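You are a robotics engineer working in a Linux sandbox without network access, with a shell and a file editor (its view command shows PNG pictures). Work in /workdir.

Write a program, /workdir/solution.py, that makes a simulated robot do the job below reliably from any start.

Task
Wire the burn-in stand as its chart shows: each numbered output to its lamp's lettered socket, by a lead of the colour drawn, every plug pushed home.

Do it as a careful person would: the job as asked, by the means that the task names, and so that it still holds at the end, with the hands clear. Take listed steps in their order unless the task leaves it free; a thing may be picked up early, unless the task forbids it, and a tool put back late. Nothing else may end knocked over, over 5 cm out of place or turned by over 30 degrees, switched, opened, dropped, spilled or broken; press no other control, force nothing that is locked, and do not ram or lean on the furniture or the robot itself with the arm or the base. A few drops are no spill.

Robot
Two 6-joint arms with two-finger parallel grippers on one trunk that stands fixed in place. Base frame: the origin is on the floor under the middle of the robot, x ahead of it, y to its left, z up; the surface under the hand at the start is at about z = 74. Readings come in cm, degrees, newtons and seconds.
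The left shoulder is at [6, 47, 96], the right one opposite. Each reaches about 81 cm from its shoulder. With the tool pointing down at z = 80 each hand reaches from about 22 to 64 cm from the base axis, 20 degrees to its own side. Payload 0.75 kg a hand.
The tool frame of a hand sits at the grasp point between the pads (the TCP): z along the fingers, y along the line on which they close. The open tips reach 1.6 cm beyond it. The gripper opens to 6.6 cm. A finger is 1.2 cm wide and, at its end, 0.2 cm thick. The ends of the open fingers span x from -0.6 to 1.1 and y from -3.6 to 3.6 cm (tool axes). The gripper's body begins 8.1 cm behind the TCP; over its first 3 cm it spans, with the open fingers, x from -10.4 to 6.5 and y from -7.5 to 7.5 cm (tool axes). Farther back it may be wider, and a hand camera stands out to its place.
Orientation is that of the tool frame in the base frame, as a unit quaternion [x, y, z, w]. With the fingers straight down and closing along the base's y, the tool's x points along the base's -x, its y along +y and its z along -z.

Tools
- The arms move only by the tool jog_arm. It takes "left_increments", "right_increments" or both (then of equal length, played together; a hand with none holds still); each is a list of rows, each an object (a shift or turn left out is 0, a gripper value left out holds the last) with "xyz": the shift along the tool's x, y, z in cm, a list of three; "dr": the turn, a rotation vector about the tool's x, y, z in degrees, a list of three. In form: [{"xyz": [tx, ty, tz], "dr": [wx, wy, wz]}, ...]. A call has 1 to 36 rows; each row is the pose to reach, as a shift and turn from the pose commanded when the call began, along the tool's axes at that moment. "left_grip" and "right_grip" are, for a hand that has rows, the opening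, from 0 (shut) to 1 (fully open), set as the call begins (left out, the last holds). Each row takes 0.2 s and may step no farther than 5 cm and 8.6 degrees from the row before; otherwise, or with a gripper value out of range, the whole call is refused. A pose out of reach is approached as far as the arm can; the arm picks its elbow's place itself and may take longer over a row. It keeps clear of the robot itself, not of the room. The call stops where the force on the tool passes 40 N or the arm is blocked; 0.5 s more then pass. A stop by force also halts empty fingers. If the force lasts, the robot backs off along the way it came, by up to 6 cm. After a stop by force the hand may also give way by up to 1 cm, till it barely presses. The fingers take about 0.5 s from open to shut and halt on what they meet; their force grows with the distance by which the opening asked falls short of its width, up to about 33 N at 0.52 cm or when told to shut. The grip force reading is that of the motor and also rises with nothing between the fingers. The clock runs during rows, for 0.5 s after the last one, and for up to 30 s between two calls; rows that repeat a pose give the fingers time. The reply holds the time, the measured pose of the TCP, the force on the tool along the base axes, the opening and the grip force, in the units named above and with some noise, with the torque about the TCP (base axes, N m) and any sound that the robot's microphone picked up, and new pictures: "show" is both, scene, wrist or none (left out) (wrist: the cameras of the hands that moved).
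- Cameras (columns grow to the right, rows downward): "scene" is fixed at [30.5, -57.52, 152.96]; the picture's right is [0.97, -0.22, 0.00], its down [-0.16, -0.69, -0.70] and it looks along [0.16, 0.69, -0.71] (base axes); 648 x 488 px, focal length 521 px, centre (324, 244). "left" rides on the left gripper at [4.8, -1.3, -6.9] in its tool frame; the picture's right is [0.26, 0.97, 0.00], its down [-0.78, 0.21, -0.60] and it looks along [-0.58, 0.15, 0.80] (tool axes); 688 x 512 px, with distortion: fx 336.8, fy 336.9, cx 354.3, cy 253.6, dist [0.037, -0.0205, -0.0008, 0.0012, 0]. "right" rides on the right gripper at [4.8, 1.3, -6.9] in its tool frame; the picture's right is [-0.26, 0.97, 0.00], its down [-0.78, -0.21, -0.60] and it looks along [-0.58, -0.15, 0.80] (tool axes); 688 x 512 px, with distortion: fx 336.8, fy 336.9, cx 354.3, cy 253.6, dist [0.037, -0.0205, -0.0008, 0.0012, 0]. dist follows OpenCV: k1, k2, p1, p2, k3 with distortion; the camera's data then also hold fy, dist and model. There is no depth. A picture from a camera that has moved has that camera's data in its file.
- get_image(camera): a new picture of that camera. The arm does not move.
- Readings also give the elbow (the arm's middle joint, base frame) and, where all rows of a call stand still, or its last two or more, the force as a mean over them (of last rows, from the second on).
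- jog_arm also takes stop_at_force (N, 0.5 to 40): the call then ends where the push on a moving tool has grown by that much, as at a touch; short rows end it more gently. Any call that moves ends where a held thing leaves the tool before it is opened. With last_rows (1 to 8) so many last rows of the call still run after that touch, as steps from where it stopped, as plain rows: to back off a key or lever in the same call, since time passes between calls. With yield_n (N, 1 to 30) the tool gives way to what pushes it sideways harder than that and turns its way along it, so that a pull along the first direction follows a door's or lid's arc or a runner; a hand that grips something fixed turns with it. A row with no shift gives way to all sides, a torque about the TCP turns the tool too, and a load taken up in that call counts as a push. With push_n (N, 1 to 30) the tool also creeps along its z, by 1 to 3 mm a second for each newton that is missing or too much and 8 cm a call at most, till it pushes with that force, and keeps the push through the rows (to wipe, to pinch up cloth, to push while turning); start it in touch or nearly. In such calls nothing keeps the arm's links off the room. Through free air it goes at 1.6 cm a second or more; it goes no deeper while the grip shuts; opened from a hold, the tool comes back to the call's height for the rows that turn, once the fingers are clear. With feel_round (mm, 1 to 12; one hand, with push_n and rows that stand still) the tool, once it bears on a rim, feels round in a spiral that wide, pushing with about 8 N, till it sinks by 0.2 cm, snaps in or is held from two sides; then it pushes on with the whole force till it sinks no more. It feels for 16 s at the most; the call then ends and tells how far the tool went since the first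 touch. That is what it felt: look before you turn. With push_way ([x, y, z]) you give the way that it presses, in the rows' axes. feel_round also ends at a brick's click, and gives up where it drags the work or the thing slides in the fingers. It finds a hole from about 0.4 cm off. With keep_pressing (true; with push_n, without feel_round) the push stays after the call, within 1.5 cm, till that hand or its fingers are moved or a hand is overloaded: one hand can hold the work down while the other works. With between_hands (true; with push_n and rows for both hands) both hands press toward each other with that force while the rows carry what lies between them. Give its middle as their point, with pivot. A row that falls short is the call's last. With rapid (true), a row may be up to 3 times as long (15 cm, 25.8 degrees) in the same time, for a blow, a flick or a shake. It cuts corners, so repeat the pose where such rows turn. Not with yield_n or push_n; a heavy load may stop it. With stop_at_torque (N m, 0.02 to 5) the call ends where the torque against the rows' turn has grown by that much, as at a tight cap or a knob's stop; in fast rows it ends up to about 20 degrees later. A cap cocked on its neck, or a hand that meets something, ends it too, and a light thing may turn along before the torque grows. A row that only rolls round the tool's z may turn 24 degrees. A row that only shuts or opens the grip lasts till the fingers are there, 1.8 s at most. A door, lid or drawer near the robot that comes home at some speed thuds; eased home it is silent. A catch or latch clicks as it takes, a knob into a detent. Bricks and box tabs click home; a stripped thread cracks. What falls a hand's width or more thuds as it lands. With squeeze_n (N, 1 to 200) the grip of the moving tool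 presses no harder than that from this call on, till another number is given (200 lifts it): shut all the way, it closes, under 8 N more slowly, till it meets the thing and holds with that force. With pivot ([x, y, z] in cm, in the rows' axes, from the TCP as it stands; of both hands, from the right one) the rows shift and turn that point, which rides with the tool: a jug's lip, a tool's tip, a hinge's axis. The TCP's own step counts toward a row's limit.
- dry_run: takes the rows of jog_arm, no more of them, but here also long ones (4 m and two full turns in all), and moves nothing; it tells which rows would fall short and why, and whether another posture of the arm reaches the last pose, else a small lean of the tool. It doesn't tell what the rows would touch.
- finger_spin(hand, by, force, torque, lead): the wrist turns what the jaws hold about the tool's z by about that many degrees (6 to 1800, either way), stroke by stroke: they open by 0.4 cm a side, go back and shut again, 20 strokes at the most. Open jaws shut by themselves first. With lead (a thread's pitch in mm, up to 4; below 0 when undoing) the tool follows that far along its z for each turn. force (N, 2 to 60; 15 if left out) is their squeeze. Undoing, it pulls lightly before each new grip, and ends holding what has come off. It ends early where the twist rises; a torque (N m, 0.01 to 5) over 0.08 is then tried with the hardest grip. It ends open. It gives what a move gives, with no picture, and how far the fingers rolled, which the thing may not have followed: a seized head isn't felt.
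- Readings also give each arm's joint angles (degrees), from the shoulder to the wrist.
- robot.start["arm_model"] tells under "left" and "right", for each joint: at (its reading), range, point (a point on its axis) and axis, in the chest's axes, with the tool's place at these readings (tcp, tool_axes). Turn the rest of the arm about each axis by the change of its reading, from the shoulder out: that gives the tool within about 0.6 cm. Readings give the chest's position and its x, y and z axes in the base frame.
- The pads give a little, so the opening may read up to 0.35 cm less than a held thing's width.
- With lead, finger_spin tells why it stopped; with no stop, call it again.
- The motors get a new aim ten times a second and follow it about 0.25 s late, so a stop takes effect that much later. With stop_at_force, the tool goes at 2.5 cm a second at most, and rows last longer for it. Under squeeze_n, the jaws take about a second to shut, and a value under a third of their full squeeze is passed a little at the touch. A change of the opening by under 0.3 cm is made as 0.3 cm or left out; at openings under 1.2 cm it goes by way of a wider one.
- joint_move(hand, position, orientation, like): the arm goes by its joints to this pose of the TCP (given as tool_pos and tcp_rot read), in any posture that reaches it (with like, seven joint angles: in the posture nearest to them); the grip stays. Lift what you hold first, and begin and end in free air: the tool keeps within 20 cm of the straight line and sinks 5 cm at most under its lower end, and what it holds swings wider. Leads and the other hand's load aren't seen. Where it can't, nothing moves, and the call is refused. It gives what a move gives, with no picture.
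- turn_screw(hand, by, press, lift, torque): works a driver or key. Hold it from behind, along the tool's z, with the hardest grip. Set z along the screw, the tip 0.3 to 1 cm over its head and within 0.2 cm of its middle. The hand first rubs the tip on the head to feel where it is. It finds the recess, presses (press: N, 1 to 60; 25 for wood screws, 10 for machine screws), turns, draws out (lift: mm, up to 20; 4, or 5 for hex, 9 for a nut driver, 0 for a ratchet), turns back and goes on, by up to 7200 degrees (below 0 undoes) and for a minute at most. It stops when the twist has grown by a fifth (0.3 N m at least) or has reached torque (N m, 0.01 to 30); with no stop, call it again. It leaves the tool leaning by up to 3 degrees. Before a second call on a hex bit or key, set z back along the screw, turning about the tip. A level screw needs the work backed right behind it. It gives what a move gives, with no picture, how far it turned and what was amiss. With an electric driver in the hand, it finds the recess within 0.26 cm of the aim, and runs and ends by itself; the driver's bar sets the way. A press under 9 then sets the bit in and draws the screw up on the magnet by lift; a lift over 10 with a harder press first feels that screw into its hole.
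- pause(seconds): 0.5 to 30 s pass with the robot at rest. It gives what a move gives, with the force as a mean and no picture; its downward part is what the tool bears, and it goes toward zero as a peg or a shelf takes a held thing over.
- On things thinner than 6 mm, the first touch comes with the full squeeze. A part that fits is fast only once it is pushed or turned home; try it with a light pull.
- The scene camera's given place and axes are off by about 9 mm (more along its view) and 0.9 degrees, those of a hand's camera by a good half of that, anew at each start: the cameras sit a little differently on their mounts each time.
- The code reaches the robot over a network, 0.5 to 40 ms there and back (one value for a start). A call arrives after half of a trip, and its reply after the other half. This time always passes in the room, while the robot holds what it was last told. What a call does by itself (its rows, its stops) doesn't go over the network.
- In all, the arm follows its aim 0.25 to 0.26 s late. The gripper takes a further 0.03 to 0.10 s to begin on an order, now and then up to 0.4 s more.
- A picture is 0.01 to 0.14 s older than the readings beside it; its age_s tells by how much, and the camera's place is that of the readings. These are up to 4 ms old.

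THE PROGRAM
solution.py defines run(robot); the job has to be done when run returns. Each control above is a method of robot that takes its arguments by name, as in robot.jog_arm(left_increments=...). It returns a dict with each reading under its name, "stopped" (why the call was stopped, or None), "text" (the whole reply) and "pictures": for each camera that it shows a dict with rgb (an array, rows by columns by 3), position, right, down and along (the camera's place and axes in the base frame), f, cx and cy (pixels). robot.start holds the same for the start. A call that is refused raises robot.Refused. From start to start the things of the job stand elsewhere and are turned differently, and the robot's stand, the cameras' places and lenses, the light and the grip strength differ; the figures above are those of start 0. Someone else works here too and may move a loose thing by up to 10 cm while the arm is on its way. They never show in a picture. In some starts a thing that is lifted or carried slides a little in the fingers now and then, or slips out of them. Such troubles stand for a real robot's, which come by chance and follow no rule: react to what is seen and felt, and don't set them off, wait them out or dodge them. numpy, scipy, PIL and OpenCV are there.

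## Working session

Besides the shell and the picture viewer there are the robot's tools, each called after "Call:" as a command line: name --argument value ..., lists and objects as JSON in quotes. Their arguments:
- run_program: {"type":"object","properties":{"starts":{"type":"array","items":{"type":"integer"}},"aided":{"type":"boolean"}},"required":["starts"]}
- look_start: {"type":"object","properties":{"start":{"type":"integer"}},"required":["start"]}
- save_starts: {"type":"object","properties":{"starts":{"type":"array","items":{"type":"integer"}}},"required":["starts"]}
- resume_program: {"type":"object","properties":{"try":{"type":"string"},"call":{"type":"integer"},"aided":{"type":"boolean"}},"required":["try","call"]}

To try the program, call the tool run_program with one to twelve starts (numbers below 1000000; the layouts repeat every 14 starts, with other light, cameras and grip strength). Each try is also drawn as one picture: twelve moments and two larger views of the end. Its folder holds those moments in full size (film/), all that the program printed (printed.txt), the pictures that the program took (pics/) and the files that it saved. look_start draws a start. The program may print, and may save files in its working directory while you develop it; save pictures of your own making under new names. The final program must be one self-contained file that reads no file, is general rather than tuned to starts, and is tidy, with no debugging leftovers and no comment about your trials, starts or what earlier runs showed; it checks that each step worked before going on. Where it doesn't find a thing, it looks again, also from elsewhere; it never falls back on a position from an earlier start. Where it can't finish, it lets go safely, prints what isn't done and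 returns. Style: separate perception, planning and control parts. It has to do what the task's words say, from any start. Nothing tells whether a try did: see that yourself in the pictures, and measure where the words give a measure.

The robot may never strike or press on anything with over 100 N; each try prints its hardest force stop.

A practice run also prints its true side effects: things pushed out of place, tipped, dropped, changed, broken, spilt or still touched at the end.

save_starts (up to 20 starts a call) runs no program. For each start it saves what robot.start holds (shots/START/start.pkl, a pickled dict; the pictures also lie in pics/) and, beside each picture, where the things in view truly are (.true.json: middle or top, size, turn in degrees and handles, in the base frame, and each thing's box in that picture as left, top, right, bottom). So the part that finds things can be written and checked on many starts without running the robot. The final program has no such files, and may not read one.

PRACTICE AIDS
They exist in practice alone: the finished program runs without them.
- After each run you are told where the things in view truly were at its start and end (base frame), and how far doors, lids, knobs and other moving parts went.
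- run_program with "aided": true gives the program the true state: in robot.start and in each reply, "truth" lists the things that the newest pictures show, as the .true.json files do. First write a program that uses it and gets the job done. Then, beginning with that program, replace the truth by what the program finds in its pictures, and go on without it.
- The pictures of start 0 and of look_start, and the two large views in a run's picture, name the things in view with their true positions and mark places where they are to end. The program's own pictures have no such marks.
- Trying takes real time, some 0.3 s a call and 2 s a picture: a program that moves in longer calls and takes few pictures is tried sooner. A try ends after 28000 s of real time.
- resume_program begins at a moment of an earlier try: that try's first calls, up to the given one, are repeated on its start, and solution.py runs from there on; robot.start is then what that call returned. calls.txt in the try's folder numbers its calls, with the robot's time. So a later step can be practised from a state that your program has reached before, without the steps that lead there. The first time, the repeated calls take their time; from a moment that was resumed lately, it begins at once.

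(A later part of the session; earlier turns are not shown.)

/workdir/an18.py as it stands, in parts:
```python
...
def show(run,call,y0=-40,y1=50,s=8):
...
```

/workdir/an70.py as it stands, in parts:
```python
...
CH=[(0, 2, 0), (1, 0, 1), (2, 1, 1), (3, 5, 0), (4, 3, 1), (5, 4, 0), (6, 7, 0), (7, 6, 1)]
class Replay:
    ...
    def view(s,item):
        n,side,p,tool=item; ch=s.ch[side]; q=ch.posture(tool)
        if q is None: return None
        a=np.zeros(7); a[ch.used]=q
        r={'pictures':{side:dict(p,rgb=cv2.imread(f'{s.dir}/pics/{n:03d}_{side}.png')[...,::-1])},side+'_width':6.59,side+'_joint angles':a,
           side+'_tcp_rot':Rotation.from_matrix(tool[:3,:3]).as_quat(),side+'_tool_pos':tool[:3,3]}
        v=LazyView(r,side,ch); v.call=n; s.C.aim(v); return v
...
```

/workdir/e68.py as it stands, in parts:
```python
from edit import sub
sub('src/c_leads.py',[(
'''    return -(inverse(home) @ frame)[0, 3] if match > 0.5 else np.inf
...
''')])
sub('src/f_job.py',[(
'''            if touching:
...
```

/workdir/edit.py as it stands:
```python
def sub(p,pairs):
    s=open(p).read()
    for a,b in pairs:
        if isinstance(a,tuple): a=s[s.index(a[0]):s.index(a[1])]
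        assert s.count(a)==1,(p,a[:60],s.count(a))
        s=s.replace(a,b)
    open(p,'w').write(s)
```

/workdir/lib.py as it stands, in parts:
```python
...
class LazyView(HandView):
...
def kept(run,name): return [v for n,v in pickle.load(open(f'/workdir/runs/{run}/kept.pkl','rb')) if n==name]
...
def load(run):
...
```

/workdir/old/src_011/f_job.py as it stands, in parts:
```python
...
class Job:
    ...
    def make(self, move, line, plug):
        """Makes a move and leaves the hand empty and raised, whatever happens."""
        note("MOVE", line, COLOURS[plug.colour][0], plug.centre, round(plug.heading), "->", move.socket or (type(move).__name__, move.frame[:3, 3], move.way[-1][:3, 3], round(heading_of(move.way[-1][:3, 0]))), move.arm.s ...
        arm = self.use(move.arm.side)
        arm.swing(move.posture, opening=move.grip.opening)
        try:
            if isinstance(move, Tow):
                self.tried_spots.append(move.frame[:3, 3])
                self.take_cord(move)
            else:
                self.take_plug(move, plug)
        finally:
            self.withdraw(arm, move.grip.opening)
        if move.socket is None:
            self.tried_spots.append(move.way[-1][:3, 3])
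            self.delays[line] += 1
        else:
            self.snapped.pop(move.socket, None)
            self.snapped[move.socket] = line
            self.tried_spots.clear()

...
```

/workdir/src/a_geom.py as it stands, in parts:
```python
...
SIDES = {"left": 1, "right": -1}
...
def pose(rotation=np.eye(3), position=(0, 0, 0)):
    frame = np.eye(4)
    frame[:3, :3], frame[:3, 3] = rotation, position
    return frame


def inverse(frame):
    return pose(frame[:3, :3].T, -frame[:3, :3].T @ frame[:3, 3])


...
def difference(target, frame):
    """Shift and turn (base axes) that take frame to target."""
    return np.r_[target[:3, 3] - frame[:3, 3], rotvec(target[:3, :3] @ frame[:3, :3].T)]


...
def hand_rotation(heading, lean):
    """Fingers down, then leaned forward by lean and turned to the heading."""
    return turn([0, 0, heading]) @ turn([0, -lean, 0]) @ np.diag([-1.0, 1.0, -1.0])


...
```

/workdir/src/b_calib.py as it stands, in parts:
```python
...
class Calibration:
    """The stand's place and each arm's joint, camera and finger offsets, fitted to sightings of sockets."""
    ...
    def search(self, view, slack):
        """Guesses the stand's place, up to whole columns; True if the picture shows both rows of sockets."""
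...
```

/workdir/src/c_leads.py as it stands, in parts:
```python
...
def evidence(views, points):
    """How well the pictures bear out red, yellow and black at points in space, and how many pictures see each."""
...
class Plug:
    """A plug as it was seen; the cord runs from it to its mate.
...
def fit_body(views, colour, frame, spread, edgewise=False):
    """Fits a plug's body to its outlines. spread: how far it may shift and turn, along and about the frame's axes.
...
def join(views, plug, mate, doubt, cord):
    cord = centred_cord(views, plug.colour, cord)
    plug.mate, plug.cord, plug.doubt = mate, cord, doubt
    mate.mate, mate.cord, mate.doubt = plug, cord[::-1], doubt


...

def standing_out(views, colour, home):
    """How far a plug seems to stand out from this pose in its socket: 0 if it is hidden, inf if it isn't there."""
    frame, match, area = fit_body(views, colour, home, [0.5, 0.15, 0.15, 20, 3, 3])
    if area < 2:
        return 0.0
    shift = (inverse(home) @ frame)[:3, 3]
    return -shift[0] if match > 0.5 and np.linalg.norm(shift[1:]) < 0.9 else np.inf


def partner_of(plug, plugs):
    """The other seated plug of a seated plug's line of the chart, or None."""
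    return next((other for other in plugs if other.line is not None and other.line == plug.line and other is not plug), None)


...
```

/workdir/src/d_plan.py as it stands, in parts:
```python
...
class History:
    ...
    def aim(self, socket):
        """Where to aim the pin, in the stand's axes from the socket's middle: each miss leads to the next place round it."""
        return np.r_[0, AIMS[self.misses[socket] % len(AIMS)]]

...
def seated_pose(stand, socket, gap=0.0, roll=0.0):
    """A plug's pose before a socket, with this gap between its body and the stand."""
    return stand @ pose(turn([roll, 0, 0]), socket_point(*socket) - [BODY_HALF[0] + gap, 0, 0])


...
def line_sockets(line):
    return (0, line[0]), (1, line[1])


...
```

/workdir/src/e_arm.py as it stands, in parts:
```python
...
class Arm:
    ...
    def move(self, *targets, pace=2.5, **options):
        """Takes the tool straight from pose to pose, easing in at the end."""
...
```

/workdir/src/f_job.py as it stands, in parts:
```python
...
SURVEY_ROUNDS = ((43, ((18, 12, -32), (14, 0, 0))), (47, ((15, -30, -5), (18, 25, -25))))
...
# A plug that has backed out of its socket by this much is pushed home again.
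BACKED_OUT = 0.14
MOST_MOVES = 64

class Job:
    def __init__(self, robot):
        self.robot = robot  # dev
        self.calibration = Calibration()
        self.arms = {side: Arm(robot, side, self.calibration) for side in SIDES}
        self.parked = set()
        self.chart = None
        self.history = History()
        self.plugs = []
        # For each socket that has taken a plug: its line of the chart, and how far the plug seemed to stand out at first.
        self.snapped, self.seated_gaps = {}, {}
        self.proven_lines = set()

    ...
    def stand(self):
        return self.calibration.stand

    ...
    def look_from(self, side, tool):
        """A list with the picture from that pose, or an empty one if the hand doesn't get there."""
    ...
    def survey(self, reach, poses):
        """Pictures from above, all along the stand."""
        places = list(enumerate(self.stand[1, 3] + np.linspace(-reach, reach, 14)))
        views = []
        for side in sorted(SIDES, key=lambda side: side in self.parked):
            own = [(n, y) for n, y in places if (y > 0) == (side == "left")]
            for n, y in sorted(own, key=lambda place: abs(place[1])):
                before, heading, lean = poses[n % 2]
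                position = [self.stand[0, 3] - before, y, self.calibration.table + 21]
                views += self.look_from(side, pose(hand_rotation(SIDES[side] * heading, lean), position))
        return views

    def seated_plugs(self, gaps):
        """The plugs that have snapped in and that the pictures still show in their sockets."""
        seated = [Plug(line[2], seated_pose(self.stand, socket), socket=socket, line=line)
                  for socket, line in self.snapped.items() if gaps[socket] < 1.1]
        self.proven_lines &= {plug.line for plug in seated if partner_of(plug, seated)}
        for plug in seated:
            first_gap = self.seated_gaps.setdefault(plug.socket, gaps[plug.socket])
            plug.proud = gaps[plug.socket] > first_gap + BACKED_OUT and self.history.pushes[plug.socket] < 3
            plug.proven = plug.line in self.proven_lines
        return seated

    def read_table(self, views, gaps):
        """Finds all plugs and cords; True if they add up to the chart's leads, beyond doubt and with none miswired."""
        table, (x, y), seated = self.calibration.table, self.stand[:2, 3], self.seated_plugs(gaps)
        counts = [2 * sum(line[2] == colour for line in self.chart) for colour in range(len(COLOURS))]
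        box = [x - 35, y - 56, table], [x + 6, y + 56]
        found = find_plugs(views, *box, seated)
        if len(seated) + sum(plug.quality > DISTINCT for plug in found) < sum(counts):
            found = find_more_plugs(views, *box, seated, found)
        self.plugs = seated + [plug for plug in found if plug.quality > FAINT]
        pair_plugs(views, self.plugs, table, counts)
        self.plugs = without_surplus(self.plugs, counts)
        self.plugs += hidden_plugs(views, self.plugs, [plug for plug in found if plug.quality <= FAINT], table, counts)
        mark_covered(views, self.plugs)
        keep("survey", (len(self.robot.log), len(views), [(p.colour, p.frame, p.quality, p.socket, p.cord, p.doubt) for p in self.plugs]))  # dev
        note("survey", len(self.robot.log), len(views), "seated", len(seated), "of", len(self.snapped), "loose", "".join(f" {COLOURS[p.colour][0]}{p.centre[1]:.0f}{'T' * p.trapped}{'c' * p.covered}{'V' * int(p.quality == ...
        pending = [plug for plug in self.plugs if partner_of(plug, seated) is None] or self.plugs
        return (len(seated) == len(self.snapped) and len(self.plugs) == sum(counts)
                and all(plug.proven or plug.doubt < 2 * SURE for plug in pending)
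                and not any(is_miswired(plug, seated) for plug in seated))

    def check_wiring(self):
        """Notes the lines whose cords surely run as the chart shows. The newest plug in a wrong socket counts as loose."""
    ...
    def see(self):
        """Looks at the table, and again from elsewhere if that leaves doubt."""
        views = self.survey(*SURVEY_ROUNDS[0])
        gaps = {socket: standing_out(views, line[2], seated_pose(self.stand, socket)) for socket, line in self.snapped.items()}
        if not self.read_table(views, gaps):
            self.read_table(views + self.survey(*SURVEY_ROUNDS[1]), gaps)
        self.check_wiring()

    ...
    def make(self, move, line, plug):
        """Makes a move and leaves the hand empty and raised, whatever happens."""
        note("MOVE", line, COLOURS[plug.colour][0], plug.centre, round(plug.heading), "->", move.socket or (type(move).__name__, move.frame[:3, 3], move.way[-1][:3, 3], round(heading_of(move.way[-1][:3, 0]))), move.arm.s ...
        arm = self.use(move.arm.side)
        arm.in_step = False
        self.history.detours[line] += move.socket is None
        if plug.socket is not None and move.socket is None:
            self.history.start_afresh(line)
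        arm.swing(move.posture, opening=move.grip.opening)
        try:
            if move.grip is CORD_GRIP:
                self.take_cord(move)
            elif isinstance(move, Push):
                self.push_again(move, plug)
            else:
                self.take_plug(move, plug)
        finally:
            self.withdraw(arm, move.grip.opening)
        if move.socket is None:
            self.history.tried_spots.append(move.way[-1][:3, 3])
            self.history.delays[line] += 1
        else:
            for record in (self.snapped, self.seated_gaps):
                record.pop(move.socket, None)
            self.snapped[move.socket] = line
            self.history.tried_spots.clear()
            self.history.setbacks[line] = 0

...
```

View /workdir/runs/020_start76/film.png

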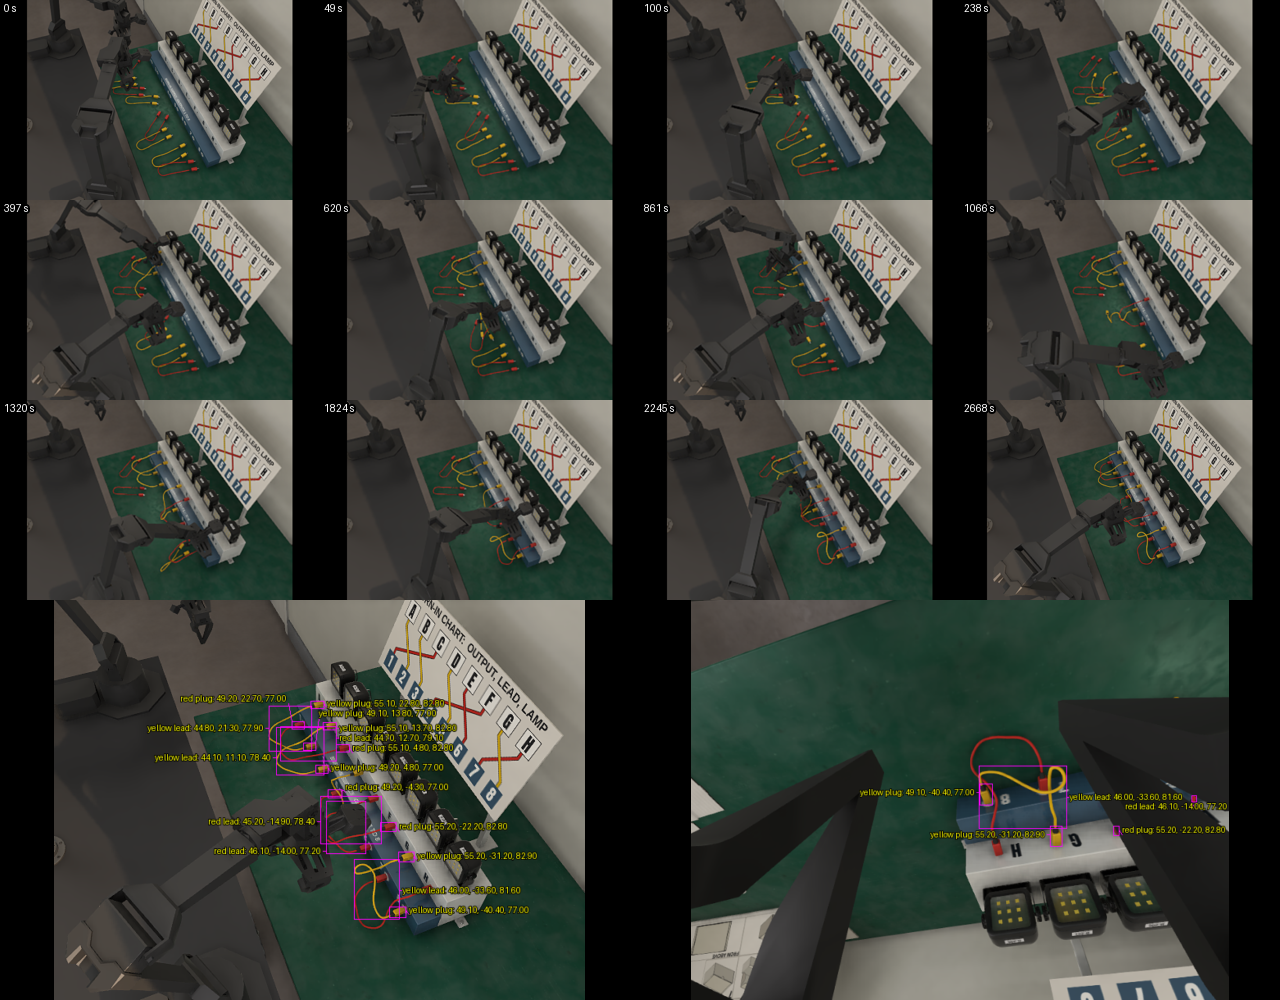

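```bash
cd /workdir && cat > an72.py <<'EOF'
import glob,re
for f in sorted(glob.glob('runs/01[3-9]*/notes.txt')):
    L=open(f).read().split('\n'); seated=set(); last=''
    for i,l in enumerate(L):
        if l.startswith('survey'): last=l
        if l.startswith('MOVE'):
            j=i+1; blk=[]
            while j<len(L) and not L[j].startswith(('survey','MOVE')): blk.append(L[j]); j+=1
            m=re.search(r'-> (\(\d, \d\))',l)
            if m and not any(b.startswith(' approach') for b in blk) and not any(b.startswith(' cord') for b in blk):
                pr=re.findall(r"'proud', (\(\d, \d\)), (?:np.float64\()?([\d.]+)",last)
                nx=next((x for x in L[j:] if x.startswith('survey')),'')
                print(f[5:-10],m.group(1),'cost',re.search(r'cost (\S+)',l).group(1),'before',pr,'after',re.findall(r"'proud', (\(\d, \d\)), (?:np.float64\()?([\d.]+)",nx))
                print('      ',' | '.join(re.sub(r'\s+',' ',b)[:70] for b in blk if b.startswith(('SETBACK',' shut',' push on')) or 'snap' in b or 'STOP' in b), 'n push',sum(b.startswith(' push') for b in blk), [re.search(r'\[\s*(\S+)',b).group(1) for b in blk if b.startswith(' push')])
EOF
python3 an72.py; for s in 73 75; do echo $s; done; sed -n '595,608p' runs/020_start75/calls.txt | tr '\n' ';'; echo;  sed -n '910,925p' runs/020_start73/calls.txt | tr '\n' ';'
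```

```text
013_start17 (1, 5) cost 0.0 before [] after [('(1, 4)', '0.15')]
        shut 1.19 n push 7 ['-0.12', '-0.1', '-0.1', '-0.06', '-0.04', '-0.05', '-0.03']
013_start17 (0, 3) cost 4.0 before [('(1, 4)', '0.15')] after [('(1, 3)', '0.23')]
        shut 1.19 n push 7 ['0.03', '0.06', '0.06', '0.09', '0.09', '0.11', '0.12']
013_start17 (0, 3) cost 4.0 before [('(1, 5)', '0.22')] after [('(1, 3)', '0.42'), ('(1, 5)', '0.3')]
        shut 1.19 n push 7 ['0.04', '0.04', '0.06', '0.05', '0.08', '0.09', '0.09']
013_start17 (1, 5) cost 0.0 before [('(1, 3)', '0.19')] after [('(1, 3)', '0.21')]
        shut 1.19 n push 7 ['-0.12', '-0.11', '-0.09', '-0.08', '-0.07', '-0.06', '-0.07']
013_start17 (1, 4) cost 0.6 before [('(1, 3)', '0.31')] after [('(1, 3)', '0.43')]
        shut 1.19 n push 7 ['-0.12', '-0.12', '-0.08', '-0.06', '-0.04', '-0.01', '0.']
013_start17 (0, 3) cost 4.0 before [('(1, 3)', '0.43')] after [('(1, 3)', '0.39')]
        shut 1.19 n push 7 ['0.04', '0.05', '0.08', '0.09', '0.12', '0.12', '0.13']
013_start17 (1, 3) cost 0.0 before [('(1, 3)', '0.29')] after []
        shut 1.19 n push 7 ['-0.02', '0.03', '0.03', '0.04', '0.07', '0.11', '0.19']
013_start21 (1, 3) cost 0.0 before [('(1, 3)', '0.25')] after [('(0, 4)', '0.16')]
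        shut 1.2 n push 7 ['0.01', '0.04', '0.05', '0.05', '0.05', '0.06', '0.06']
013_start21 (0, 4) cost 4.0 before [('(0, 4)', '0.23')] after []
        shut 1.2 n push 7 ['-0.03', '-0.02', '-0.03', '-0.02', '-0.', '-0.01', '-0.01']
013_start21 (0, 4) cost 4.0 before [('(0, 4)', '0.18')] after []
        shut 1.2 n push 7 ['-0.01', '-0.', '0.01', '0.01', '-0.02', '-0.02', '-0.01']
013_start21 (0, 4) cost 4.0 before [('(0, 4)', '0.18')] after []
        shut 1.2 n push 7 ['0.', '-0.', '-0.', '0.', '0.', '0.01', '0.03']
013_start28 (0, 1) cost 4.0 before [('(0, 1)', '0.18')] after []
        shut 1.19 n push 7 ['-0.', '0.01', '0.03', '0.03', '0.05', '0.05', '0.06']
014_start17 (1, 5) cost 0.0 before [('(1, 5)', '0.21')] after [('(1, 5)', '0.29')]
       SETBACK something is in the way of the fingers 842 n push 0 []
014_start17 (1, 5) cost 1.4 before [('(1, 5)', '0.29')] after []
        shut 1.21 n push 7 ['-0.01', '-0.01', '0.08', '0.08', '0.09', '0.1', '0.13']
014_start21 (0, 4) cost 4.0 before [('(0, 4)', '0.23')] after []
        shut 1.2 n push 7 ['0.', '-0.01', '-0.01', '-0.01', '0.01', '0.04', '0.03']
014_start29 (1, 3) cost 0.0 before [('(1, 3)', '0.2')] after []
        shut 1.2 n push 7 ['-0.', '0.01', '0.02', '0.03', '0.04', '0.05', '0.06']
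014_start30 (1, 3) cost 0.0 before [('(1, 3)', '0.22')] after []
        shut 1.2 n push 7 ['0.01', '0.', '0.02', '0.03', '0.03', '0.04', '0.04']
014_start38 (1, 4) cost 0.6 before [('(1, 4)', '0.16')] after []
        shut 1.67 n push 7 ['-0.', '0.', '0.12', '0.12', '0.17', '0.22', '0.28']
014_start39 (1, 3) cost 0.0 before [('(1, 3)', '0.27')] after [('(0, 3)', '0.2')]
        shut 1.2 n push 7 ['0.02', '0.03', '0.03', '0.07', '0.07', '0.07', '0.08']
014_start39 (0, 3) cost 4.0 before [('(0, 3)', '0.2')] after []
        shut 1.2 n push 7 ['0.03', '0.03', '0.07', '0.08', '0.08', '0.09', '0.09']
017_start22 (1, 2) cost 0.6 before [('(1, 2)', '0.36')] after [('(1, 1)', '0.2')]
        shut 1.2 n push 7 ['0.01', '0.05', '0.06', '0.07', '0.09', '0.11', '0.12']
017_start22 (1, 1) cost 0.0 before [('(1, 1)', '0.2')] after [('(1, 4)', '0.19'), ('(1, 6)', '0.15')]
        shut 1.2 n push 7 ['0.01', '0.01', '0.04', '0.08', '0.09', '0.09', '0.11']
017_start22 (1, 4) cost 0.0 before [('(1, 4)', '0.19'), ('(1, 6)', '0.15')] after []
        shut 1.2 n push 7 ['-0.01', '-0.01', '0.', '0.02', '0.04', '0.03', '0.04']
017_start31 (1, 3) cost 0.0 before [('(1, 3)', '0.2')] after []
        shut 1.2 n push 7 ['0.01', '0.01', '0.04', '0.06', '0.08', '0.09', '0.09']
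017_start34 (1, 3) cost 0.4 before [('(1, 3)', '0.22')] after []
        shut 1.2 n push 7 ['0.01', '0.02', '0.03', '0.04', '0.05', '0.06', '0.07']
017_start34 (0, 3) cost 4.0 before [('(0, 3)', '0.24')] after []
        shut 1.2 n push 7 ['-0.', '0.02', '0.04', '0.09', '0.11', '0.12', '0.13']
017_start34 (1, 4) cost 0.0 before [('(1, 4)', '0.14')] after []
        shut 1.2 n push 7 ['0.', '0.01', '0.04', '0.05', '0.09', '0.11', '0.1']
017_start34 (0, 2) cost 4.0 before [('(0, 2)', '0.29')] after []
        shut 1.19 n push 7 ['0.', '0.', '0.14', '0.24', '0.26', '0.27', '0.29']
017_start35 (1, 1) cost 0.0 before [('(1, 4)', '0.24')] after [('(1, 7)', '0.16'), ('(1, 4)', '0.2')]
        shut 1.2 n push 7 ['-0.28', '-0.28', '-0.25', '-0.25', '-0.24', '-0.24', '-0.22']
017_start35 (1, 1) cost 0.0 before [('(1, 7)', '0.16'), ('(1, 4)', '0.2')] after [('(1, 7)', '0.18'), ('(1, 4)', '0.15')]
        shut 1.2 n push 7 ['-0.19', '-0.19', '-0.18', '-0.15', '-0.14', '-0.14', '-0.12']
017_start35 (1, 1) cost 0.0 before [('(1, 7)', '0.18'), ('(1, 4)', '0.15')] after []
        shut 1.2 n push 7 ['-0.22', '-0.21', '-0.19', '-0.19', '-0.19', '-0.18', '-0.16']
017_start35 (1, 1) cost 0.0 before [('(1, 6)', '0.16')] after []
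        shut 1.2 n push 7 ['-0.23', '-0.23', '-0.22', '-0.21', '-0.19', '-0.19', '-0.18']
017_start35 (1, 1) cost 0.0 before [] after [('(1, 7)', '0.16'), ('(1, 4)', '0.23')]
        shut 1.2 n push 7 ['-0.18', '-0.18', '-0.16', '-0.15', '-0.14', '-0.14', '-0.12']
017_start35 (1, 1) cost 0.0 before [('(1, 7)', '0.16'), ('(1, 4)', '0.23')] after []
        shut 1.18 n push 7 ['-0.21', '-0.2', '-0.18', '-0.19', '-0.17', '-0.17', '-0.15']
017_start35 (1, 1) cost 0.0 before [] after [('(1, 6)', '0.15')]
        shut 1.18 n push 7 ['-0.2', '-0.19', '-0.19', '-0.19', '-0.19', '-0.17', '-0.15']
017_start35 (1, 1) cost 0.0 before [] after []
        shut 1.2 n push 7 ['-0.19', '-0.2', '-0.21', '-0.2', '-0.18', '-0.17', '-0.17']
017_start35 (1, 1) cost 0.0 before [('(1, 7)', '0.17'), ('(1, 4)', '0.31')] after [('(1, 7)', '0.21'), ('(1, 4)', '0.3')]
        shut 1.18 n push 7 ['-0.22', '-0.21', '-0.2', '-0.2', '-0.19', '-0.16', '-0.15']
017_start35 (1, 1) cost 0.0 before [('(1, 7)', '0.21'), ('(1, 4)', '0.3')] after [('(1, 7)', '0.17'), ('(1, 4)', '0.31')]
        shut 1.18 n push 7 ['-0.2', '-0.19', '-0.19', '-0.18', '-0.17', '-0.17', '-0.14']
017_start35 (1, 1) cost 0.0 before [('(1, 7)', '0.17'), ('(1, 4)', '0.31')] after [('(1, 7)', '0.16'), ('(1, 4)', '0.35')]
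        shut 1.2 n push 7 ['-0.23', '-0.22', '-0.22', '-0.22', '-0.2', '-0.19', '-0.19']
017_start35 (1, 4) cost 0.6 before [('(1, 6)', '0.17'), ('(1, 5)', '0.15')] after [('(1, 7)', '0.23')]
        shut 1.18 n push 7 ['-0.1', '-0.11', '-0.12', '-0.1', '-0.1', '-0.09', '-0.08']
017_start35 (1, 1) cost 0.0 before [('(1, 7)', '0.23')] after [('(1, 7)', '0.15'), ('(1, 5)', '0.14')]
        shut 1.18 n push 7 ['-0.22', '-0.2', '-0.19', '-0.19', '-0.18', '-0.16', '-0.15']
017_start35 (1, 7) cost 0.0 before [('(1, 7)', '0.15'), ('(1, 5)', '0.14')] after [('(1, 6)', '0.18'), ('(1, 5)', '0.15')]
        shut 1.2 n push 7 ['-0.01', '-0.', '0.02', '0.04', '0.05', '0.06', '0.07']
017_start35 (1, 6) cost 0.0 before [('(1, 6)', '0.18'), ('(1, 5)', '0.15')] after []
        shut 1.2 n push 7 ['-0.', '0.', '0.02', '0.05', '0.05', '0.06', '0.06']
017_start35 (1, 1) cost 0.0 before [] after [('(1, 3)', '0.35')]
        shut 1.18 n push 7 ['-0.25', '-0.24', '-0.23', '-0.22', '-0.21', '-0.2', '-0.21']
017_start35 (1, 3) cost 0.0 before [('(1, 3)', '0.35')] after []
        shut 1.2 n push 7 ['-0.', '0.', '-0.01', '-0.01', '0.', '-0.', '0.01']
017_start35 (1, 1) cost 0.0 before [] after []
        shut 1.18 n push 7 ['-0.2', '-0.2', '-0.19', '-0.19', '-0.17', '-0.17', '-0.14']
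018_start34 (1, 3) cost 0.4 before [('(0, 2)', '0.21'), ('(1, 3)', '0.3')] after [('(0, 2)', '0.26')]
        shut 1.19 n push 7 ['0.01', '0.02', '0.05', '0.07', '0.08', '0.08', '0.09']
018_start34 (0, 2) cost 4.0 before [('(0, 2)', '0.26')] after [('(1, 3)', '0.3')]
        shut 1.2 n push 7 ['0.03', '0.03', '0.1', '0.11', '0.14', '0.16', '0.2']
018_start34 (1, 3) cost 0.4 before [('(1, 3)', '0.3')] after []
        shut 1.19 n push 7 ['-0.01', '0.01', '0.03', '0.04', '0.03', '0.07', '0.05']
018_start34 (1, 3) cost 0.4 before [('(1, 3)', '0.24')] after []
        shut 1.19 n push 7 ['0.', '0.01', '0.03', '0.01', '0.02', '0.02', '0.03']
019_start42 (0, 1) cost 4.0 before [('(0, 1)', '0.14')] after []
        shut 1.2 n push 7 ['0.01', '0.', '0.01', '0.02', '0.04', '0.09', '0.12']
019_start44 (1, 4) cost 0.6 before [('(1, 4)', '0.17'), ('(1, 3)', '0.18')] after [('(1, 3)', '0.36')]
        shut 1.19 n push 7 ['-0.01', '0.01', '0.02', '0.05', '0.05', '0.05', '0.05']
019_start44 (1, 3) cost 0.0 before [('(1, 3)', '0.36')] after []
        shut 1.19 n push 7 ['-0.01', '-0.', '0.01', '0.03', '0.04', '0.06', '0.08']
019_start45 (1, 0) cost 0.0 before [('(0, 1)', '0.25'), ('(1, 0)', '0.27'), ('(1, 1)', '0.23')] after [('(0, 1)', '0.26'), ('(1, 1)', '0.19')]
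        shut 1.19 n push 7 ['0.01', '0.02', '0.04', '0.16', '0.2', '0.32', '0.32']
019_start45 (0, 1) cost 4.0 before [('(0, 1)', '0.26'), ('(1, 1)', '0.19')] after [('(1, 1)', '0.17'), ('(1, 3)', '0.2')]
        shut 1.19 n push 7 ['0.', '0.08', '0.22', '0.3', '0.32', '0.34', '0.39']
019_start45 (1, 3) cost 0.0 before [('(1, 1)', '0.17'), ('(1, 3)', '0.2')] after [('(1, 1)', '0.23')]
        shut 1.19 n push 7 ['-0.01', '-0.01', '0.02', '0.02', '0.05', '0.05', '0.06']
019_start45 (1, 1) cost 0.0 before [('(1, 1)', '0.23')] after []
        shut 1.19 n push 7 ['0.', '0.01', '0.14', '0.22', '0.23', '0.27', '0.29']
019_start48 (1, 3) cost 0.4 before [('(0, 7)', '0.49'), ('(1, 3)', '0.27')] after [('(0, 7)', '0.5')]
        shut 1.19 n push 7 ['-0.', '0.02', '0.04', '0.23', '0.24', '0.23', '0.25']
019_start50 (1, 5) cost 0.0 before [('(1, 5)', '0.15')] after []
        shut 1.2 n push 7 ['0.01', '0.01', '0.04', '0.02', '0.04', '0.05', '0.07']
019_start59 (1, 0) cost 0.0 before [('(0, 1)', '0.26'), ('(1, 0)', '0.17'), ('(1, 2)', '0.18'), ('(0, 2)', '0.19')] after [('(0, 1)', '0.24'), ('(1, 5)', '0.29'), ('(1, 2)', '0.16'), ('(0, 2)', '0.17')]
        shut 1.19 n push 7 ['-0.01', '0.01', '0.06', '0.22', '0.23', '0.23', '0.28']
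019_start59 (1, 5) cost 0.0 before [('(0, 1)', '0.24'), ('(1, 5)', '0.29'), ('(1, 2)', '0.16'), ('(0, 2)', '0.17')] after [('(0, 1)', '0.23'), ('(1, 2)', '0.15'), ('(0, 2)', '0.2')]
        shut 1.21 n push 7 ['-0.01', '0.01', '0.03', '0.04', '0.08', '0.07', '0.07']
019_start59 (1, 2) cost 0.0 before [('(0, 1)', '0.23'), ('(1, 2)', '0.15'), ('(0, 2)', '0.2')] after [('(0, 1)', '0.21'), ('(0, 2)', '0.18')]
        shut 1.21 n push 7 ['0.02', '0.04', '0.08', '0.23', '0.25', '0.28', '0.3']
019_start59 (0, 1) cost 4.0 before [('(0, 1)', '0.21'), ('(0, 2)', '0.18')] after [('(0, 2)', '0.15')]
        shut 1.21 n push 7 ['0.01', '0.01', '0.05', '0.15', '0.18', '0.23', '0.29']
019_start59 (0, 2) cost 4.4 before [('(0, 2)', '0.15')] after []
        shut 1.21 n push 7 ['0.', '0.01', '0.03', '0.08', '0.27', '0.27', '0.29']
019_start64 (1, 1) cost 0.0 before [('(1, 1)', '0.17')] after []
        shut 1.19 n push 7 ['0.01', '0.02', '0.05', '0.15', '0.24', '0.25', '0.28']
73
75
595 1631.8 s jog_arm;596 1634.6 s jog_arm;597 1636.1 s jog_arm;598 1637.4 s jog_arm;599 1638.8 s jog_arm;600 1640.3 s jog_arm;601 1651.6 s jog_arm;602 1653.5 s jog_arm;603 1655.3 s jog_arm;604 1656.9 s jog_arm;605 1658.6 s jog_arm;606 1660.3 s jog_arm;607 1662.1 s jog_arm;608 1663.8 s jog_arm;
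910 2734.5 s jog_arm;911 2737.7 s jog_arm;912 2741.4 s jog_arm;913 2744.4 s jog_arm;914 2748.1 s jog_arm;915 2751.3 s jog_arm;916 2782.6 s joint_move;917 2785.8 s jog_arm;918 2787.9 s jog_arm;919 2790.4 s jog_arm;920 2792.8 s jog_arm;921 2794.2 s jog_arm;922 2795.5 s jog_arm;923 2796.8 s jog_arm;924 2798.3 s jog_arm;925 2800.8 s jog_arm;
```

```bash
cd /workdir && cat > an73.py <<'EOF'
exec(open('an70.py').read().rsplit("if __name__",1)[0])
def rounds(R):
    st=R.C.stand; want=[]
    for r,(reach,poses) in enumerate(SURVEY_ROUNDS):
        for n,y in enumerate(st[1,3]+np.linspace(-reach,reach,14)):
            b,h,l=poses[n%2]; side='left' if y>0 else 'right'
            want.append((r,n,side,pose(hand_rotation(SIDES[side]*h,l),[st[0,3]-b,y,R.C.table+21])))
    out=[];cur={}
    for it in R.items[18:]:
        if abs(it[3][2,3]-95)>3.5: continue
        d=[np.linalg.norm(difference(w[3],it[3])/[1,1,1,4,4,4]) for w in want]; k=int(np.argmin(d))
        if d[k]>5 or want[k][0]: continue
        if want[k][1] in cur: out.append(cur); cur={}
        cur[want[k][1]]=it
    return [c for c in out+[cur] if len(c)>=12]
for start in map(int,sys.argv[1:]):
    R=Replay(start); stand=R.C.stand; res=[]
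    for S in rounds(R):
        V={n:R.view(it) for n,it in S.items()}; V={n:v for n,v in V.items() if v}; rec={}
        for l in CH:
            for sk in line_sockets(l):
                home=seated_pose(stand,sk)
                if evidence(list(V.values()),home[None,:3,3])[0][0,l[2]]<0.6: continue
                g=standing_out(list(V.values()),l[2],home)
                if not g<1.1: continue
                per={}
                for n,v in V.items():
                    f,m,a=fit_body([v],l[2],home,[0.5,0.15,0.01,20,1,3])
                    if a>0.8: per[n]=(-(inverse(home)@f)[0,3],m,a)
                rec[sk]=g,per
        res.append((min(it[0] for it in S.values()),rec))
    pickle.dump(res,open(f'tmp/series{start}.pkl','wb')); print(start,len(res),flush=True)
EOF
(OMP_NUM_THREADS=1 timeout 240 python3 an73.py 73 70 74 71 72 81 > tmp/a1.txt 2>&1 &  OMP_NUM_THREADS=1 timeout 240 python3 an73.py 75 80 77 78 79 > tmp/a2.txt 2>&1; wait); cat tmp/a1.txt tmp/a2.txt
cat > an74.py <<'EOF'
import pickle,sys,numpy as np
for s in sys.argv[1:]:
    res=pickle.load(open(f'tmp/series{s}.pkl','rb')); print(s)
    for sk in np.ndindex(2,8):
        ser=[r[sk] for _,r in res if sk in r]
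        if not ser: continue
        print(' ',sk,'J',' '.join('%3d'%round(100*(g-ser[0][0])) for g,_ in ser))
        def d(per):
            x=[per[n][0]-ser[0][1][n][0] for n in per if n in ser[0][1] and min(per[n][1],ser[0][1][n][1])>0.6]
            return '%3d'%round(100*np.median(x)) if x else '  -'
        print('         P',' '.join(d(per) for _,per in ser),' n',len(ser[0][1]))
EOF
python3 an74.py 73 75
```

```text
73 30
75 23
80 25
73
  (0, 0) J   0  -2  10  14  11  13  12   9  12
         P   0   1  27  21  18  20  21  19  22  n 5
  (0, 1) J   0   4   3   3   2   3   3   3   3   3   3   4   5  25  24  23  25  26  24  25  26  23  24   1   3   1   5
         P   0   2   1   1   1   1   1   2   2   3   2   2   3  21  33  32  34  34  32  31  32  29  32   1   2   2   3  n 6
  (0, 2) J   0   2  -1
         P   0   2  -1  n 4
  (0, 3) J   0  -2  -1   1   3   1   1   0   1   2   0  -1  -1
         P   0  -2  -2  -1  -1  -2  -1  -2  -2  -1  -1   0  -1  n 4
  (0, 4) J   0   1  -1  -1   2  -2   0   3   3   3  -2   4   3   1  -2  -1   1   2
         P   0   2   2   2   3   4   3   3   2   5   2   3   2   3   4   3   5   4  n 4
  (0, 5) J   0   5   9   7  12  10  15  -2  14  11  18   0   5  19  12  11  12  11  10  20  10   2   4  13   0   0  10
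         P   0   0  -1  -3  -1  -1  -1  -1  -1  -2   0   1   2   0  -1  -2   4   0  -2   0  -1   0   0  -1   2   0   0  n 2
  (0, 6) J   0  -9  -4   1  -3   1   0   1  -3  -5   1  -2  -2  -4   1  -4  -3  -2   1   2  -3  -5
         P   0   0   0   3   2   1   1   2   1   1  -1   4   0   1   1   1   2   1   0   2   1   1  n 4
  (0, 7) J   0  -5  -3  -4  -3  -3  -2  -3  -2  -2   0  -4  -1  -3  -1  -1  -3  -3  -4  -1  -2   0  -3  -4  -2
         P   0   4   2   3   3   2   5   6   4   4   5   4   5   0   6   3   3   5   3   5   4   3   4   3   4  n 5
  (1, 0) J   0  -8  -6  -1  -3  -3  -1 -10  -7  -8  -2   0  -6  -4 -12  -4  -1   0  -6   2  -3  -3  15  21  17  15  19 -10
         P   0  -3  -4   2  -2  -3   1  -2  -1  -1   1   1  11  17   8  14   9  13   7  14  14  12  34  37  38  39  40   5  n 3
  (1, 1) J   0 -10  -5  -4  -7  -7   6  -6  -3  -3  -6  -3   0  -7  -7   2  -9
         P   0   0   1   0   2  16  13  14  15  19  15  17  16  16  11   5   5  n 2
  (1, 2) J   0  -6  -8  -8  -8  -9  -8 -16
         P   0   0   5   4   7   6   7   5  n 2
  (1, 3) J   0   7   2   4   7   6   6  -1  10  23  -7   6   3  -7  -1  29  -4
         P   0  -5  -2   0   4   1  -1   1  -4  -1   0   3   0   3   0   2   0  n 1
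  (1, 4) J   0  -9  -4  -1  -5  -3  -3  -1  -5   0   0   0  -1   1  -6  -1  -6   0  -6   0  -2   0  -4   0  -5   0
         P   0  -1  -1  -1  -2   0  -1   0   4   6   3   5   2   5   3   5   7   5   4   4   4   5   3   3   3   2  n 3
  (1, 5) J   0  12  -3  11   2   8   2  11   2  12  10   9
         P   0   6   0   3   2   3   3   2   3   3   4   4  n 2
  (1, 6) J   0  -3  -4 -10   1   5  -3   2  -1   3  -1  -4   1   1   0  -2   4   0  -2  -1   2   2   0  -3
         P   0   3   3   3   3   5   4   4   3   5   2   4   1   6   5   6   4   3   4   4   2   1   4   3  n 2
  (1, 7) J   0   1  -2  -2  -4  -1  -3  -6  -3   1   1  -4  -7  -3  -4  -2   0  -2  -8  -5  -7
         P   0  -1   0   1   3  -2  -1  -1   0  -3   1   2  -1   0  -1  -1   0  -2  -3  -1  -1  n 2
75
  (0, 0) J   0   1   2   5   3   0  -3  16  14  15  11  14  13  15  13  10
         P   0  -2   2   5  -1   2   2   9   8  10   7  11   9   8   8   7  n 5
  (0, 1) J   0   1   7   1  -5   4  -3   2   3   5   2   1   1   6   6   5   2   4   4   5   4   0
         P   0   0   6   2   0   3   2   2   3   8   4   4   5   2   2   3   3   7   4   4  -1   0  n 5
  (0, 2) J   0   0   0   7   1   0   0  -1   3   9  -2  -5  -3  -2   2  -1  -1  -1  -2
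         P   0   1   1   0   3  -1   4  -1   2   3   6   6   4   3   9   6   0   4   6  n 5
  (0, 3) J   0  -4
         P   0   1  n 4
  (0, 4) J   0   2  -2   2   7   1  -3  -1   1   4   4   4   2   1
         P   0   2   3   3   2   3   3   0   2   2   3   1   2   1  n 5
  (0, 5) J   0  -5 -11  -4 -10  -4  -2  -5  -9  -1  -4  -3
         P   0  -1   2   0   0  -2   1   1   2   0   1   1  n 3
  (0, 6) J   0  -5   1  -2  -2
         P   0   0   0   1   0  n 4
  (0, 7) J   0   2  -2  -1   5   3   3   0   0  -1  -6   1   0   0  -5   0  -1  -1
         P   0   1   0   2   6   1   3   1   1   0   1   2   5   3   2   0   2   2  n 4
  (1, 0) J   0  -6 -10  -6  11  -5  -4  -4  12   1  11   5  18   8  13   6   4   6   5   8   8
         P   0   1   1   1   1  -1   3   4   5   2   4   4   3   5   2   1  -1   3  -1   3   0  n 3
  (1, 1) J   0 -14 -23 -26 -41 -10  -7  -5  -6 -10  -1  -8 -14  -3  -9 -28  -6   1 -18 -12
         P   0   1   0  -1  -5  -2   3   1  -1   3   3  -4  -2   2  -1   1   4  -4   3   1  n 2
  (1, 2) J   0  13  16   9   6   2  10
         P   0   0   4   2  -8   1   3  n 2
  (1, 3) J   0  11 -39  -7 -14  32  -8   7 -34  12  12  18   7  -1 -30
         P   0   1   5  -2   3   3  -4   2  -4   0   1  -1  -8   0   5  n 1
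  (1, 4) J   0 -27 -31 -23 -25 -23 -14 -26 -16 -30
         P   0  -3  -2  -4  -2  -1   0  -5  -2  -1  n 2
  (1, 5) J   0
         P   0  n 1
  (1, 6) J   0   3   2   3   5   5   7 -12   5   0   3   0   3  -1   4   3   2
         P   0   0   0   0   1   3   3   7   1  -1   0  -1  -2   1  -1   0  -4  n 2
  (1, 7) J   0  10   8  10
         P   0  -4  -4  -3  n 2
```

```bash
cd /workdir && grep -c "^MOVE" runs/019*/notes.txt | tr '\n' ' ' | sed 's/runs.019_start//g; s/.notes.txt//g'; echo; cat > e69.py <<'EOF'
from edit import sub
sub('src/c_leads.py',[
(('def standing_out(','def partner_of('),
'''def is_in_socket(views, colour, home):
    """Whether a plug is still about in this pose in its socket, as far as the pictures show."""
    frame, match, area = fit_body(views, colour, home, [0.5, 0.15, 0.15, 20, 3, 3])
    shift = (inverse(home) @ frame)[:3, 3]
    return area < 2 or (match > 0.5 and shift[0] > -1.1 and np.linalg.norm(shift[1:]) < 0.9)


class DepthGauge:
    """Watches how far a seated plug backs out, by comparing pictures that are taken from the same places."""

    def __init__(self):
        self.seated, self.shifts = {}, [0.0]

    def read(self, pictures, colour, home):
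        """Takes in a round of pictures, each under the number of its place."""
        gaps = {}
        for place, view in pictures.items():
            frame, match, area = fit_body([view], colour, home, [0.5, 0.15, 0.01, 20, 1, 3])
            if area > 0.8 and match > 0.6:
                gaps[place] = -(inverse(home) @ frame)[0, 3]
        changes = [gap - self.seated[place] for place, gap in gaps.items() if place in self.seated]
        if changes:
            self.shifts.append(np.median(changes))
        for place, gap in gaps.items():
            self.seated.setdefault(place, gap - self.shifts[-1])

    @property
    def shift(self):
        """The shift that the last rounds agree on; one that only the newest shows counts half."""
        return max(np.median(self.shifts[-3:]), self.shifts[-1] / 2)


'''),
])
sub('src/f_job.py',[
('BACKED_OUT = 0.14','BACKED_OUT = 0.055'),
('MOST_MOVES = 64','MOST_MOVES = 56'),
('''        # For each socket that has taken a plug: its line of the chart, and how far the plug seemed to stand out at first.
        self.snapped, self.seated_gaps = {}, {}
''','''        # For each socket that has taken a plug: its line of the chart, and a gauge of the plug's depth.
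        self.snapped, self.gauges = {}, {}
'''),
('''        """Pictures from above, all along the stand."""
        places = list(enumerate(self.stand[1, 3] + np.linspace(-reach, reach, 14)))
        views = []
''','''        """Pictures from above, all along the stand, each under the number of its place."""
        places = list(enumerate(self.stand[1, 3] + np.linspace(-reach, reach, 14)))
        pictures = {}
'''),
('''                views += self.look_from(side, pose(hand_rotation(SIDES[side] * heading, lean), position))
        return views
''','''                for view in self.look_from(side, pose(hand_rotation(SIDES[side] * heading, lean), position)):
                    pictures[n] = view
        return pictures
'''),
(('    def seated_plugs(self, gaps):','    def read_table('),
'''    def seated_plugs(self, sockets):
        """The plugs in those sockets that have taken one and are still seen to hold it."""
        seated = [Plug(self.snapped[socket][2], seated_pose(self.stand, socket), socket=socket, line=self.snapped[socket]) for socket in sockets]
        self.proven_lines &= {plug.line for plug in seated if partner_of(plug, seated)}
        for plug in seated:
            plug.proud = self.gauges[plug.socket].shift > BACKED_OUT and self.history.pushes[plug.socket] < 3
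            plug.proven = plug.line in self.proven_lines
        return seated

'''),
('def read_table(self, views, gaps):','def read_table(self, views, sockets):'),
('self.stand[:2, 3], self.seated_plugs(gaps)','self.stand[:2, 3], self.seated_plugs(sockets)'),
('round(gaps[p.socket] - self.seated_gaps[p.socket], 2)','round(self.gauges[p.socket].shift, 2)'),
(('        views = self.survey(*SURVEY_ROUNDS[0])','        self.check_wiring()'),
'''        pictures = self.survey(*SURVEY_ROUNDS[0])
        views, filled = list(pictures.values()), []
        for socket, (_, _, colour) in self.snapped.items():
            if is_in_socket(views, colour, seated_pose(self.stand, socket)):
                self.gauges[socket].read(pictures, colour, seated_pose(self.stand, socket))
                filled.append(socket)
        if not self.read_table(views, filled):
            self.read_table(views + list(self.survey(*SURVEY_ROUNDS[1]).values()), filled)
'''),
('''            for record in (self.snapped, self.seated_gaps):
                record.pop(move.socket, None)
            self.snapped[move.socket] = line
''','''            self.snapped.pop(move.socket, None)
            self.snapped[move.socket], self.gauges[move.socket] = line, DepthGauge()
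'''),
])
EOF
python3 e69.py && grep -n "standing_out\|seated_gaps\|gaps" src/*.py | cut -c1-140
cat > an75.py <<'EOF'
exec(open('lib.py').read())
import re
def note(*a): pass
CH=[(0, 2, 0), (1, 0, 1), (2, 1, 1), (3, 5, 0), (4, 3, 1), (5, 4, 0), (6, 7, 0), (7, 6, 1)]
for run in sys.argv[1:]:
    t0=time.process_time()
    recs=kept(run,'survey'); L=open(f'runs/{run}/notes.txt').read().split('\n')
    events=[]   # (call, socket, travel or None)
    for i,l in enumerate(L):
        if l.startswith('MOVE') and re.search(r'-> \(\d, \d\)',l):
            j=i+1; blk=[]
            while j<len(L) and not L[j].startswith(('survey','MOVE')): blk.append(L[j]); j+=1
            if any(b.startswith('SETBACK') for b in blk): continue
            p=[float(re.search(r'\[\s*(\S+)',b).group(1)) for b in blk if b.startswith(' push')]
            events.append((int(l.split('call')[-1]),eval(re.search(r'-> (\(\d, \d\))',l).group(1)),None if any(b.startswith(' approach') for b in blk) else p[-1]-p[0]))
    firsts=[r for r in recs if r[1]<=14]
    WANT=lambda i:False
    log,ch,_=load(run); C=Calibration(); C.place,C.errors=kept(run,'cal')[0]; stand=C.stand
    shots=[(i,s) for i,(n,kw,r) in enumerate(log) for s in SIDES if s in r.get('pictures',{})]
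    G={}; last=0; out=[]
    for k,(call,n,plugs) in enumerate(firsts):
        for c,sk,travel in events:
            if last<=c<call:
                if travel is not None: out.append(f'{sk} travel {travel:.2f} gauge {G[sk].shift:.2f}')
                G[sk]=DepthGauge()
        last=call
        if k<len(firsts)-9 and all(len(g.seated) for g in G.values()): continue
        pics={}
        for i,s in [x for x in shots if x[0]<call][-n:]:
            r=log[i][2]; r['pictures'][s]['rgb']=cv2.imread(r['pictures'][s]['file'])[...,::-1]
            v=LazyView(r,s,ch[s]); C.aim(v); del r['pictures'][s]['rgb']
            pics[int(round((r[s+'_tool_pos'][1]-stand[1,3]+43)/(86/13)))]=v
        for sk,g in G.items():
            if k>=len(firsts)-9 or not g.seated: g.read(pics,next(l[2] for l in CH if sk in line_sockets(l)),seated_pose(stand,sk))
    print(run,'|'.join(out)); print('   end',' '.join('%2d'%round(100*G[sk].shift) if sk in G else ' -' for sk in np.ndindex(2,8)),' views',' '.join(str(len(G[sk].seated)) for sk in np.ndindex(2,8) if sk in G),'cpu',round(time.process_time()-t0),flush=True)
EOF
(OMP_NUM_THREADS=1 timeout 200 python3 an75.py 019_start45 019_start44 019_start50 019_start62 > tmp/a1.txt 2>&1 &  OMP_NUM_THREADS=1 timeout 200 python3 an75.py 019_start59 019_start64 019_start42 019_start49 > tmp/a2.txt 2>&1; wait); cat tmp/a1.txt tmp/a2.txt; python3 an74.py 80 | grep " P"
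```

```text
42:22 44:28 45:32 48:24 49:22 50:26 51:22 58:24 59:37 62:27 63:23 64:27 
src/c_leads.py:441:        gaps = {}
src/c_leads.py:445:                gaps[place] = -(inverse(home) @ frame)[0, 3]
src/c_leads.py:446:        changes = [gap - self.seated[place] for place, gap in gaps.items() if place in self.seated]
src/c_leads.py:449:        for place, gap in gaps.items():
019_start45 (1, 0) travel 0.31 gauge 0.38|(0, 1) travel 0.39 gauge 0.24|(1, 3) travel 0.07 gauge 0.05|(1, 1) travel 0.29 gauge 0.35
   end  2  3  2 -1  1  3  3  5 -1  0  0  1  0 -1  4 -1  views 6 5 6 4 4 5 3 4 3 3 2 1 2 1 2 2 cpu 49
019_start44 (1, 4) travel 0.06 gauge -0.00|(1, 3) travel 0.09 gauge 0.02
   end  1 -1  3  2 -1  2  4  1  9  3  5  0  1  1  0 15  views 4 5 5 4 3 4 4 4 4 2 2 1 2 2 3 2 cpu 50
019_start50 (1, 5) travel 0.06 gauge 0.05
   end  1  1  3  2  2  2  3 -2  4  3  1 12 12  0  7  0  views 3 6 3 4 6 5 6 5 2 2 1 1 2 2 3 2 cpu 51
019_start59 (1, 0) travel 0.29 gauge 0.39|(1, 5) travel 0.08 gauge 0.01|(1, 2) travel 0.28 gauge 0.29|(0, 1) travel 0.28 gauge 0.23|(0, 2) travel 0.29 gauge 0.22
   end  6  0  0 -1 -1  4  2  5  0 16 -3 -1 -1  0  8  1  views 4 4 5 4 5 4 4 4 3 2 2 1 2 1 2 2 cpu 50
019_start64 (1, 1) travel 0.27 gauge 0.32
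   end  1  3 -1  1  0  2  0 -1 14  0 -1  4  7  2 15  5  views 3 4 3 3 5 5 5 4 3 2 2 3 3 3 4 3 cpu 47
019_start42 (0, 1) travel 0.11 gauge 0.03
   end  1  0  5  1 -1  0  2  0  2  7  0  5 10 -5 -1  5  views 5 5 5 5 4 4 5 4 3 3 2 2 2 2 3 2 cpu 46
019_start49 
   end  0  2  0  2  1  1 -1  0  9  1  0  0  4 -1  5 -1  views 4 5 5 3 3 3 4 4 4 3 2 2 3 2 2 2 cpu 49
         P   0   1   2   0  n 5
         P   0   0   1   0   1  -2   0  -1   1   2  -1   1   1   1   0   0   1  -2   1   1   1   0  n 5
         P   0  -1   0  -1   1  -2   1  -3   0   0   0  -1   0  -1  -1  -1   0  n 5
         P   0  -2  -1   0  -2  -2  -1   0  n 4
         P   0  -1   4   4   4   4   0   1   1   0  n 4
         P   0   2   2   4   1   1   3   2   2   3   3   3   4   5   4   5   5   3   4   3  n 4
         P   0  -3   1   2  -1   0   0   0  -1   1   0   0   1   0  -1  n 4
         P   0   5   3   4   1   3   1   3   2   2   2   2   3   3   2   2   3   3   3   2   3   4   2   2  n 4
         P   0   2  -2   0  -1   2   1   1   2   0  -3  -1   0   0  -2   2   1   8   4   8   7  n 3
         P   0   2   5   3   6   5   6   2   4   2   5   5   5   5   4   4   6   5  n 2
         P   0   1  -1  n 2
         P   0  -1  -2   3  -4   3   5  -1   0   1   1  n 1
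         P   0   1   3  -1  -2  -3   0  -2   1  -4  -4  -3  -4  -1   0  -5  -8  -1  -3  n 2
         P   0   1   1  -2   0  -3   0  n 2
         P   0  -2   0  -2  -2   0  -2  -4  -4  -5  -2  -2  -4  -1  -4  -1  -3  -1  -3  -3  -2  -6  -4  n 2
         P   0   2   1   1   3   2   1   4   2   0   2   2   1   0  n 2
```

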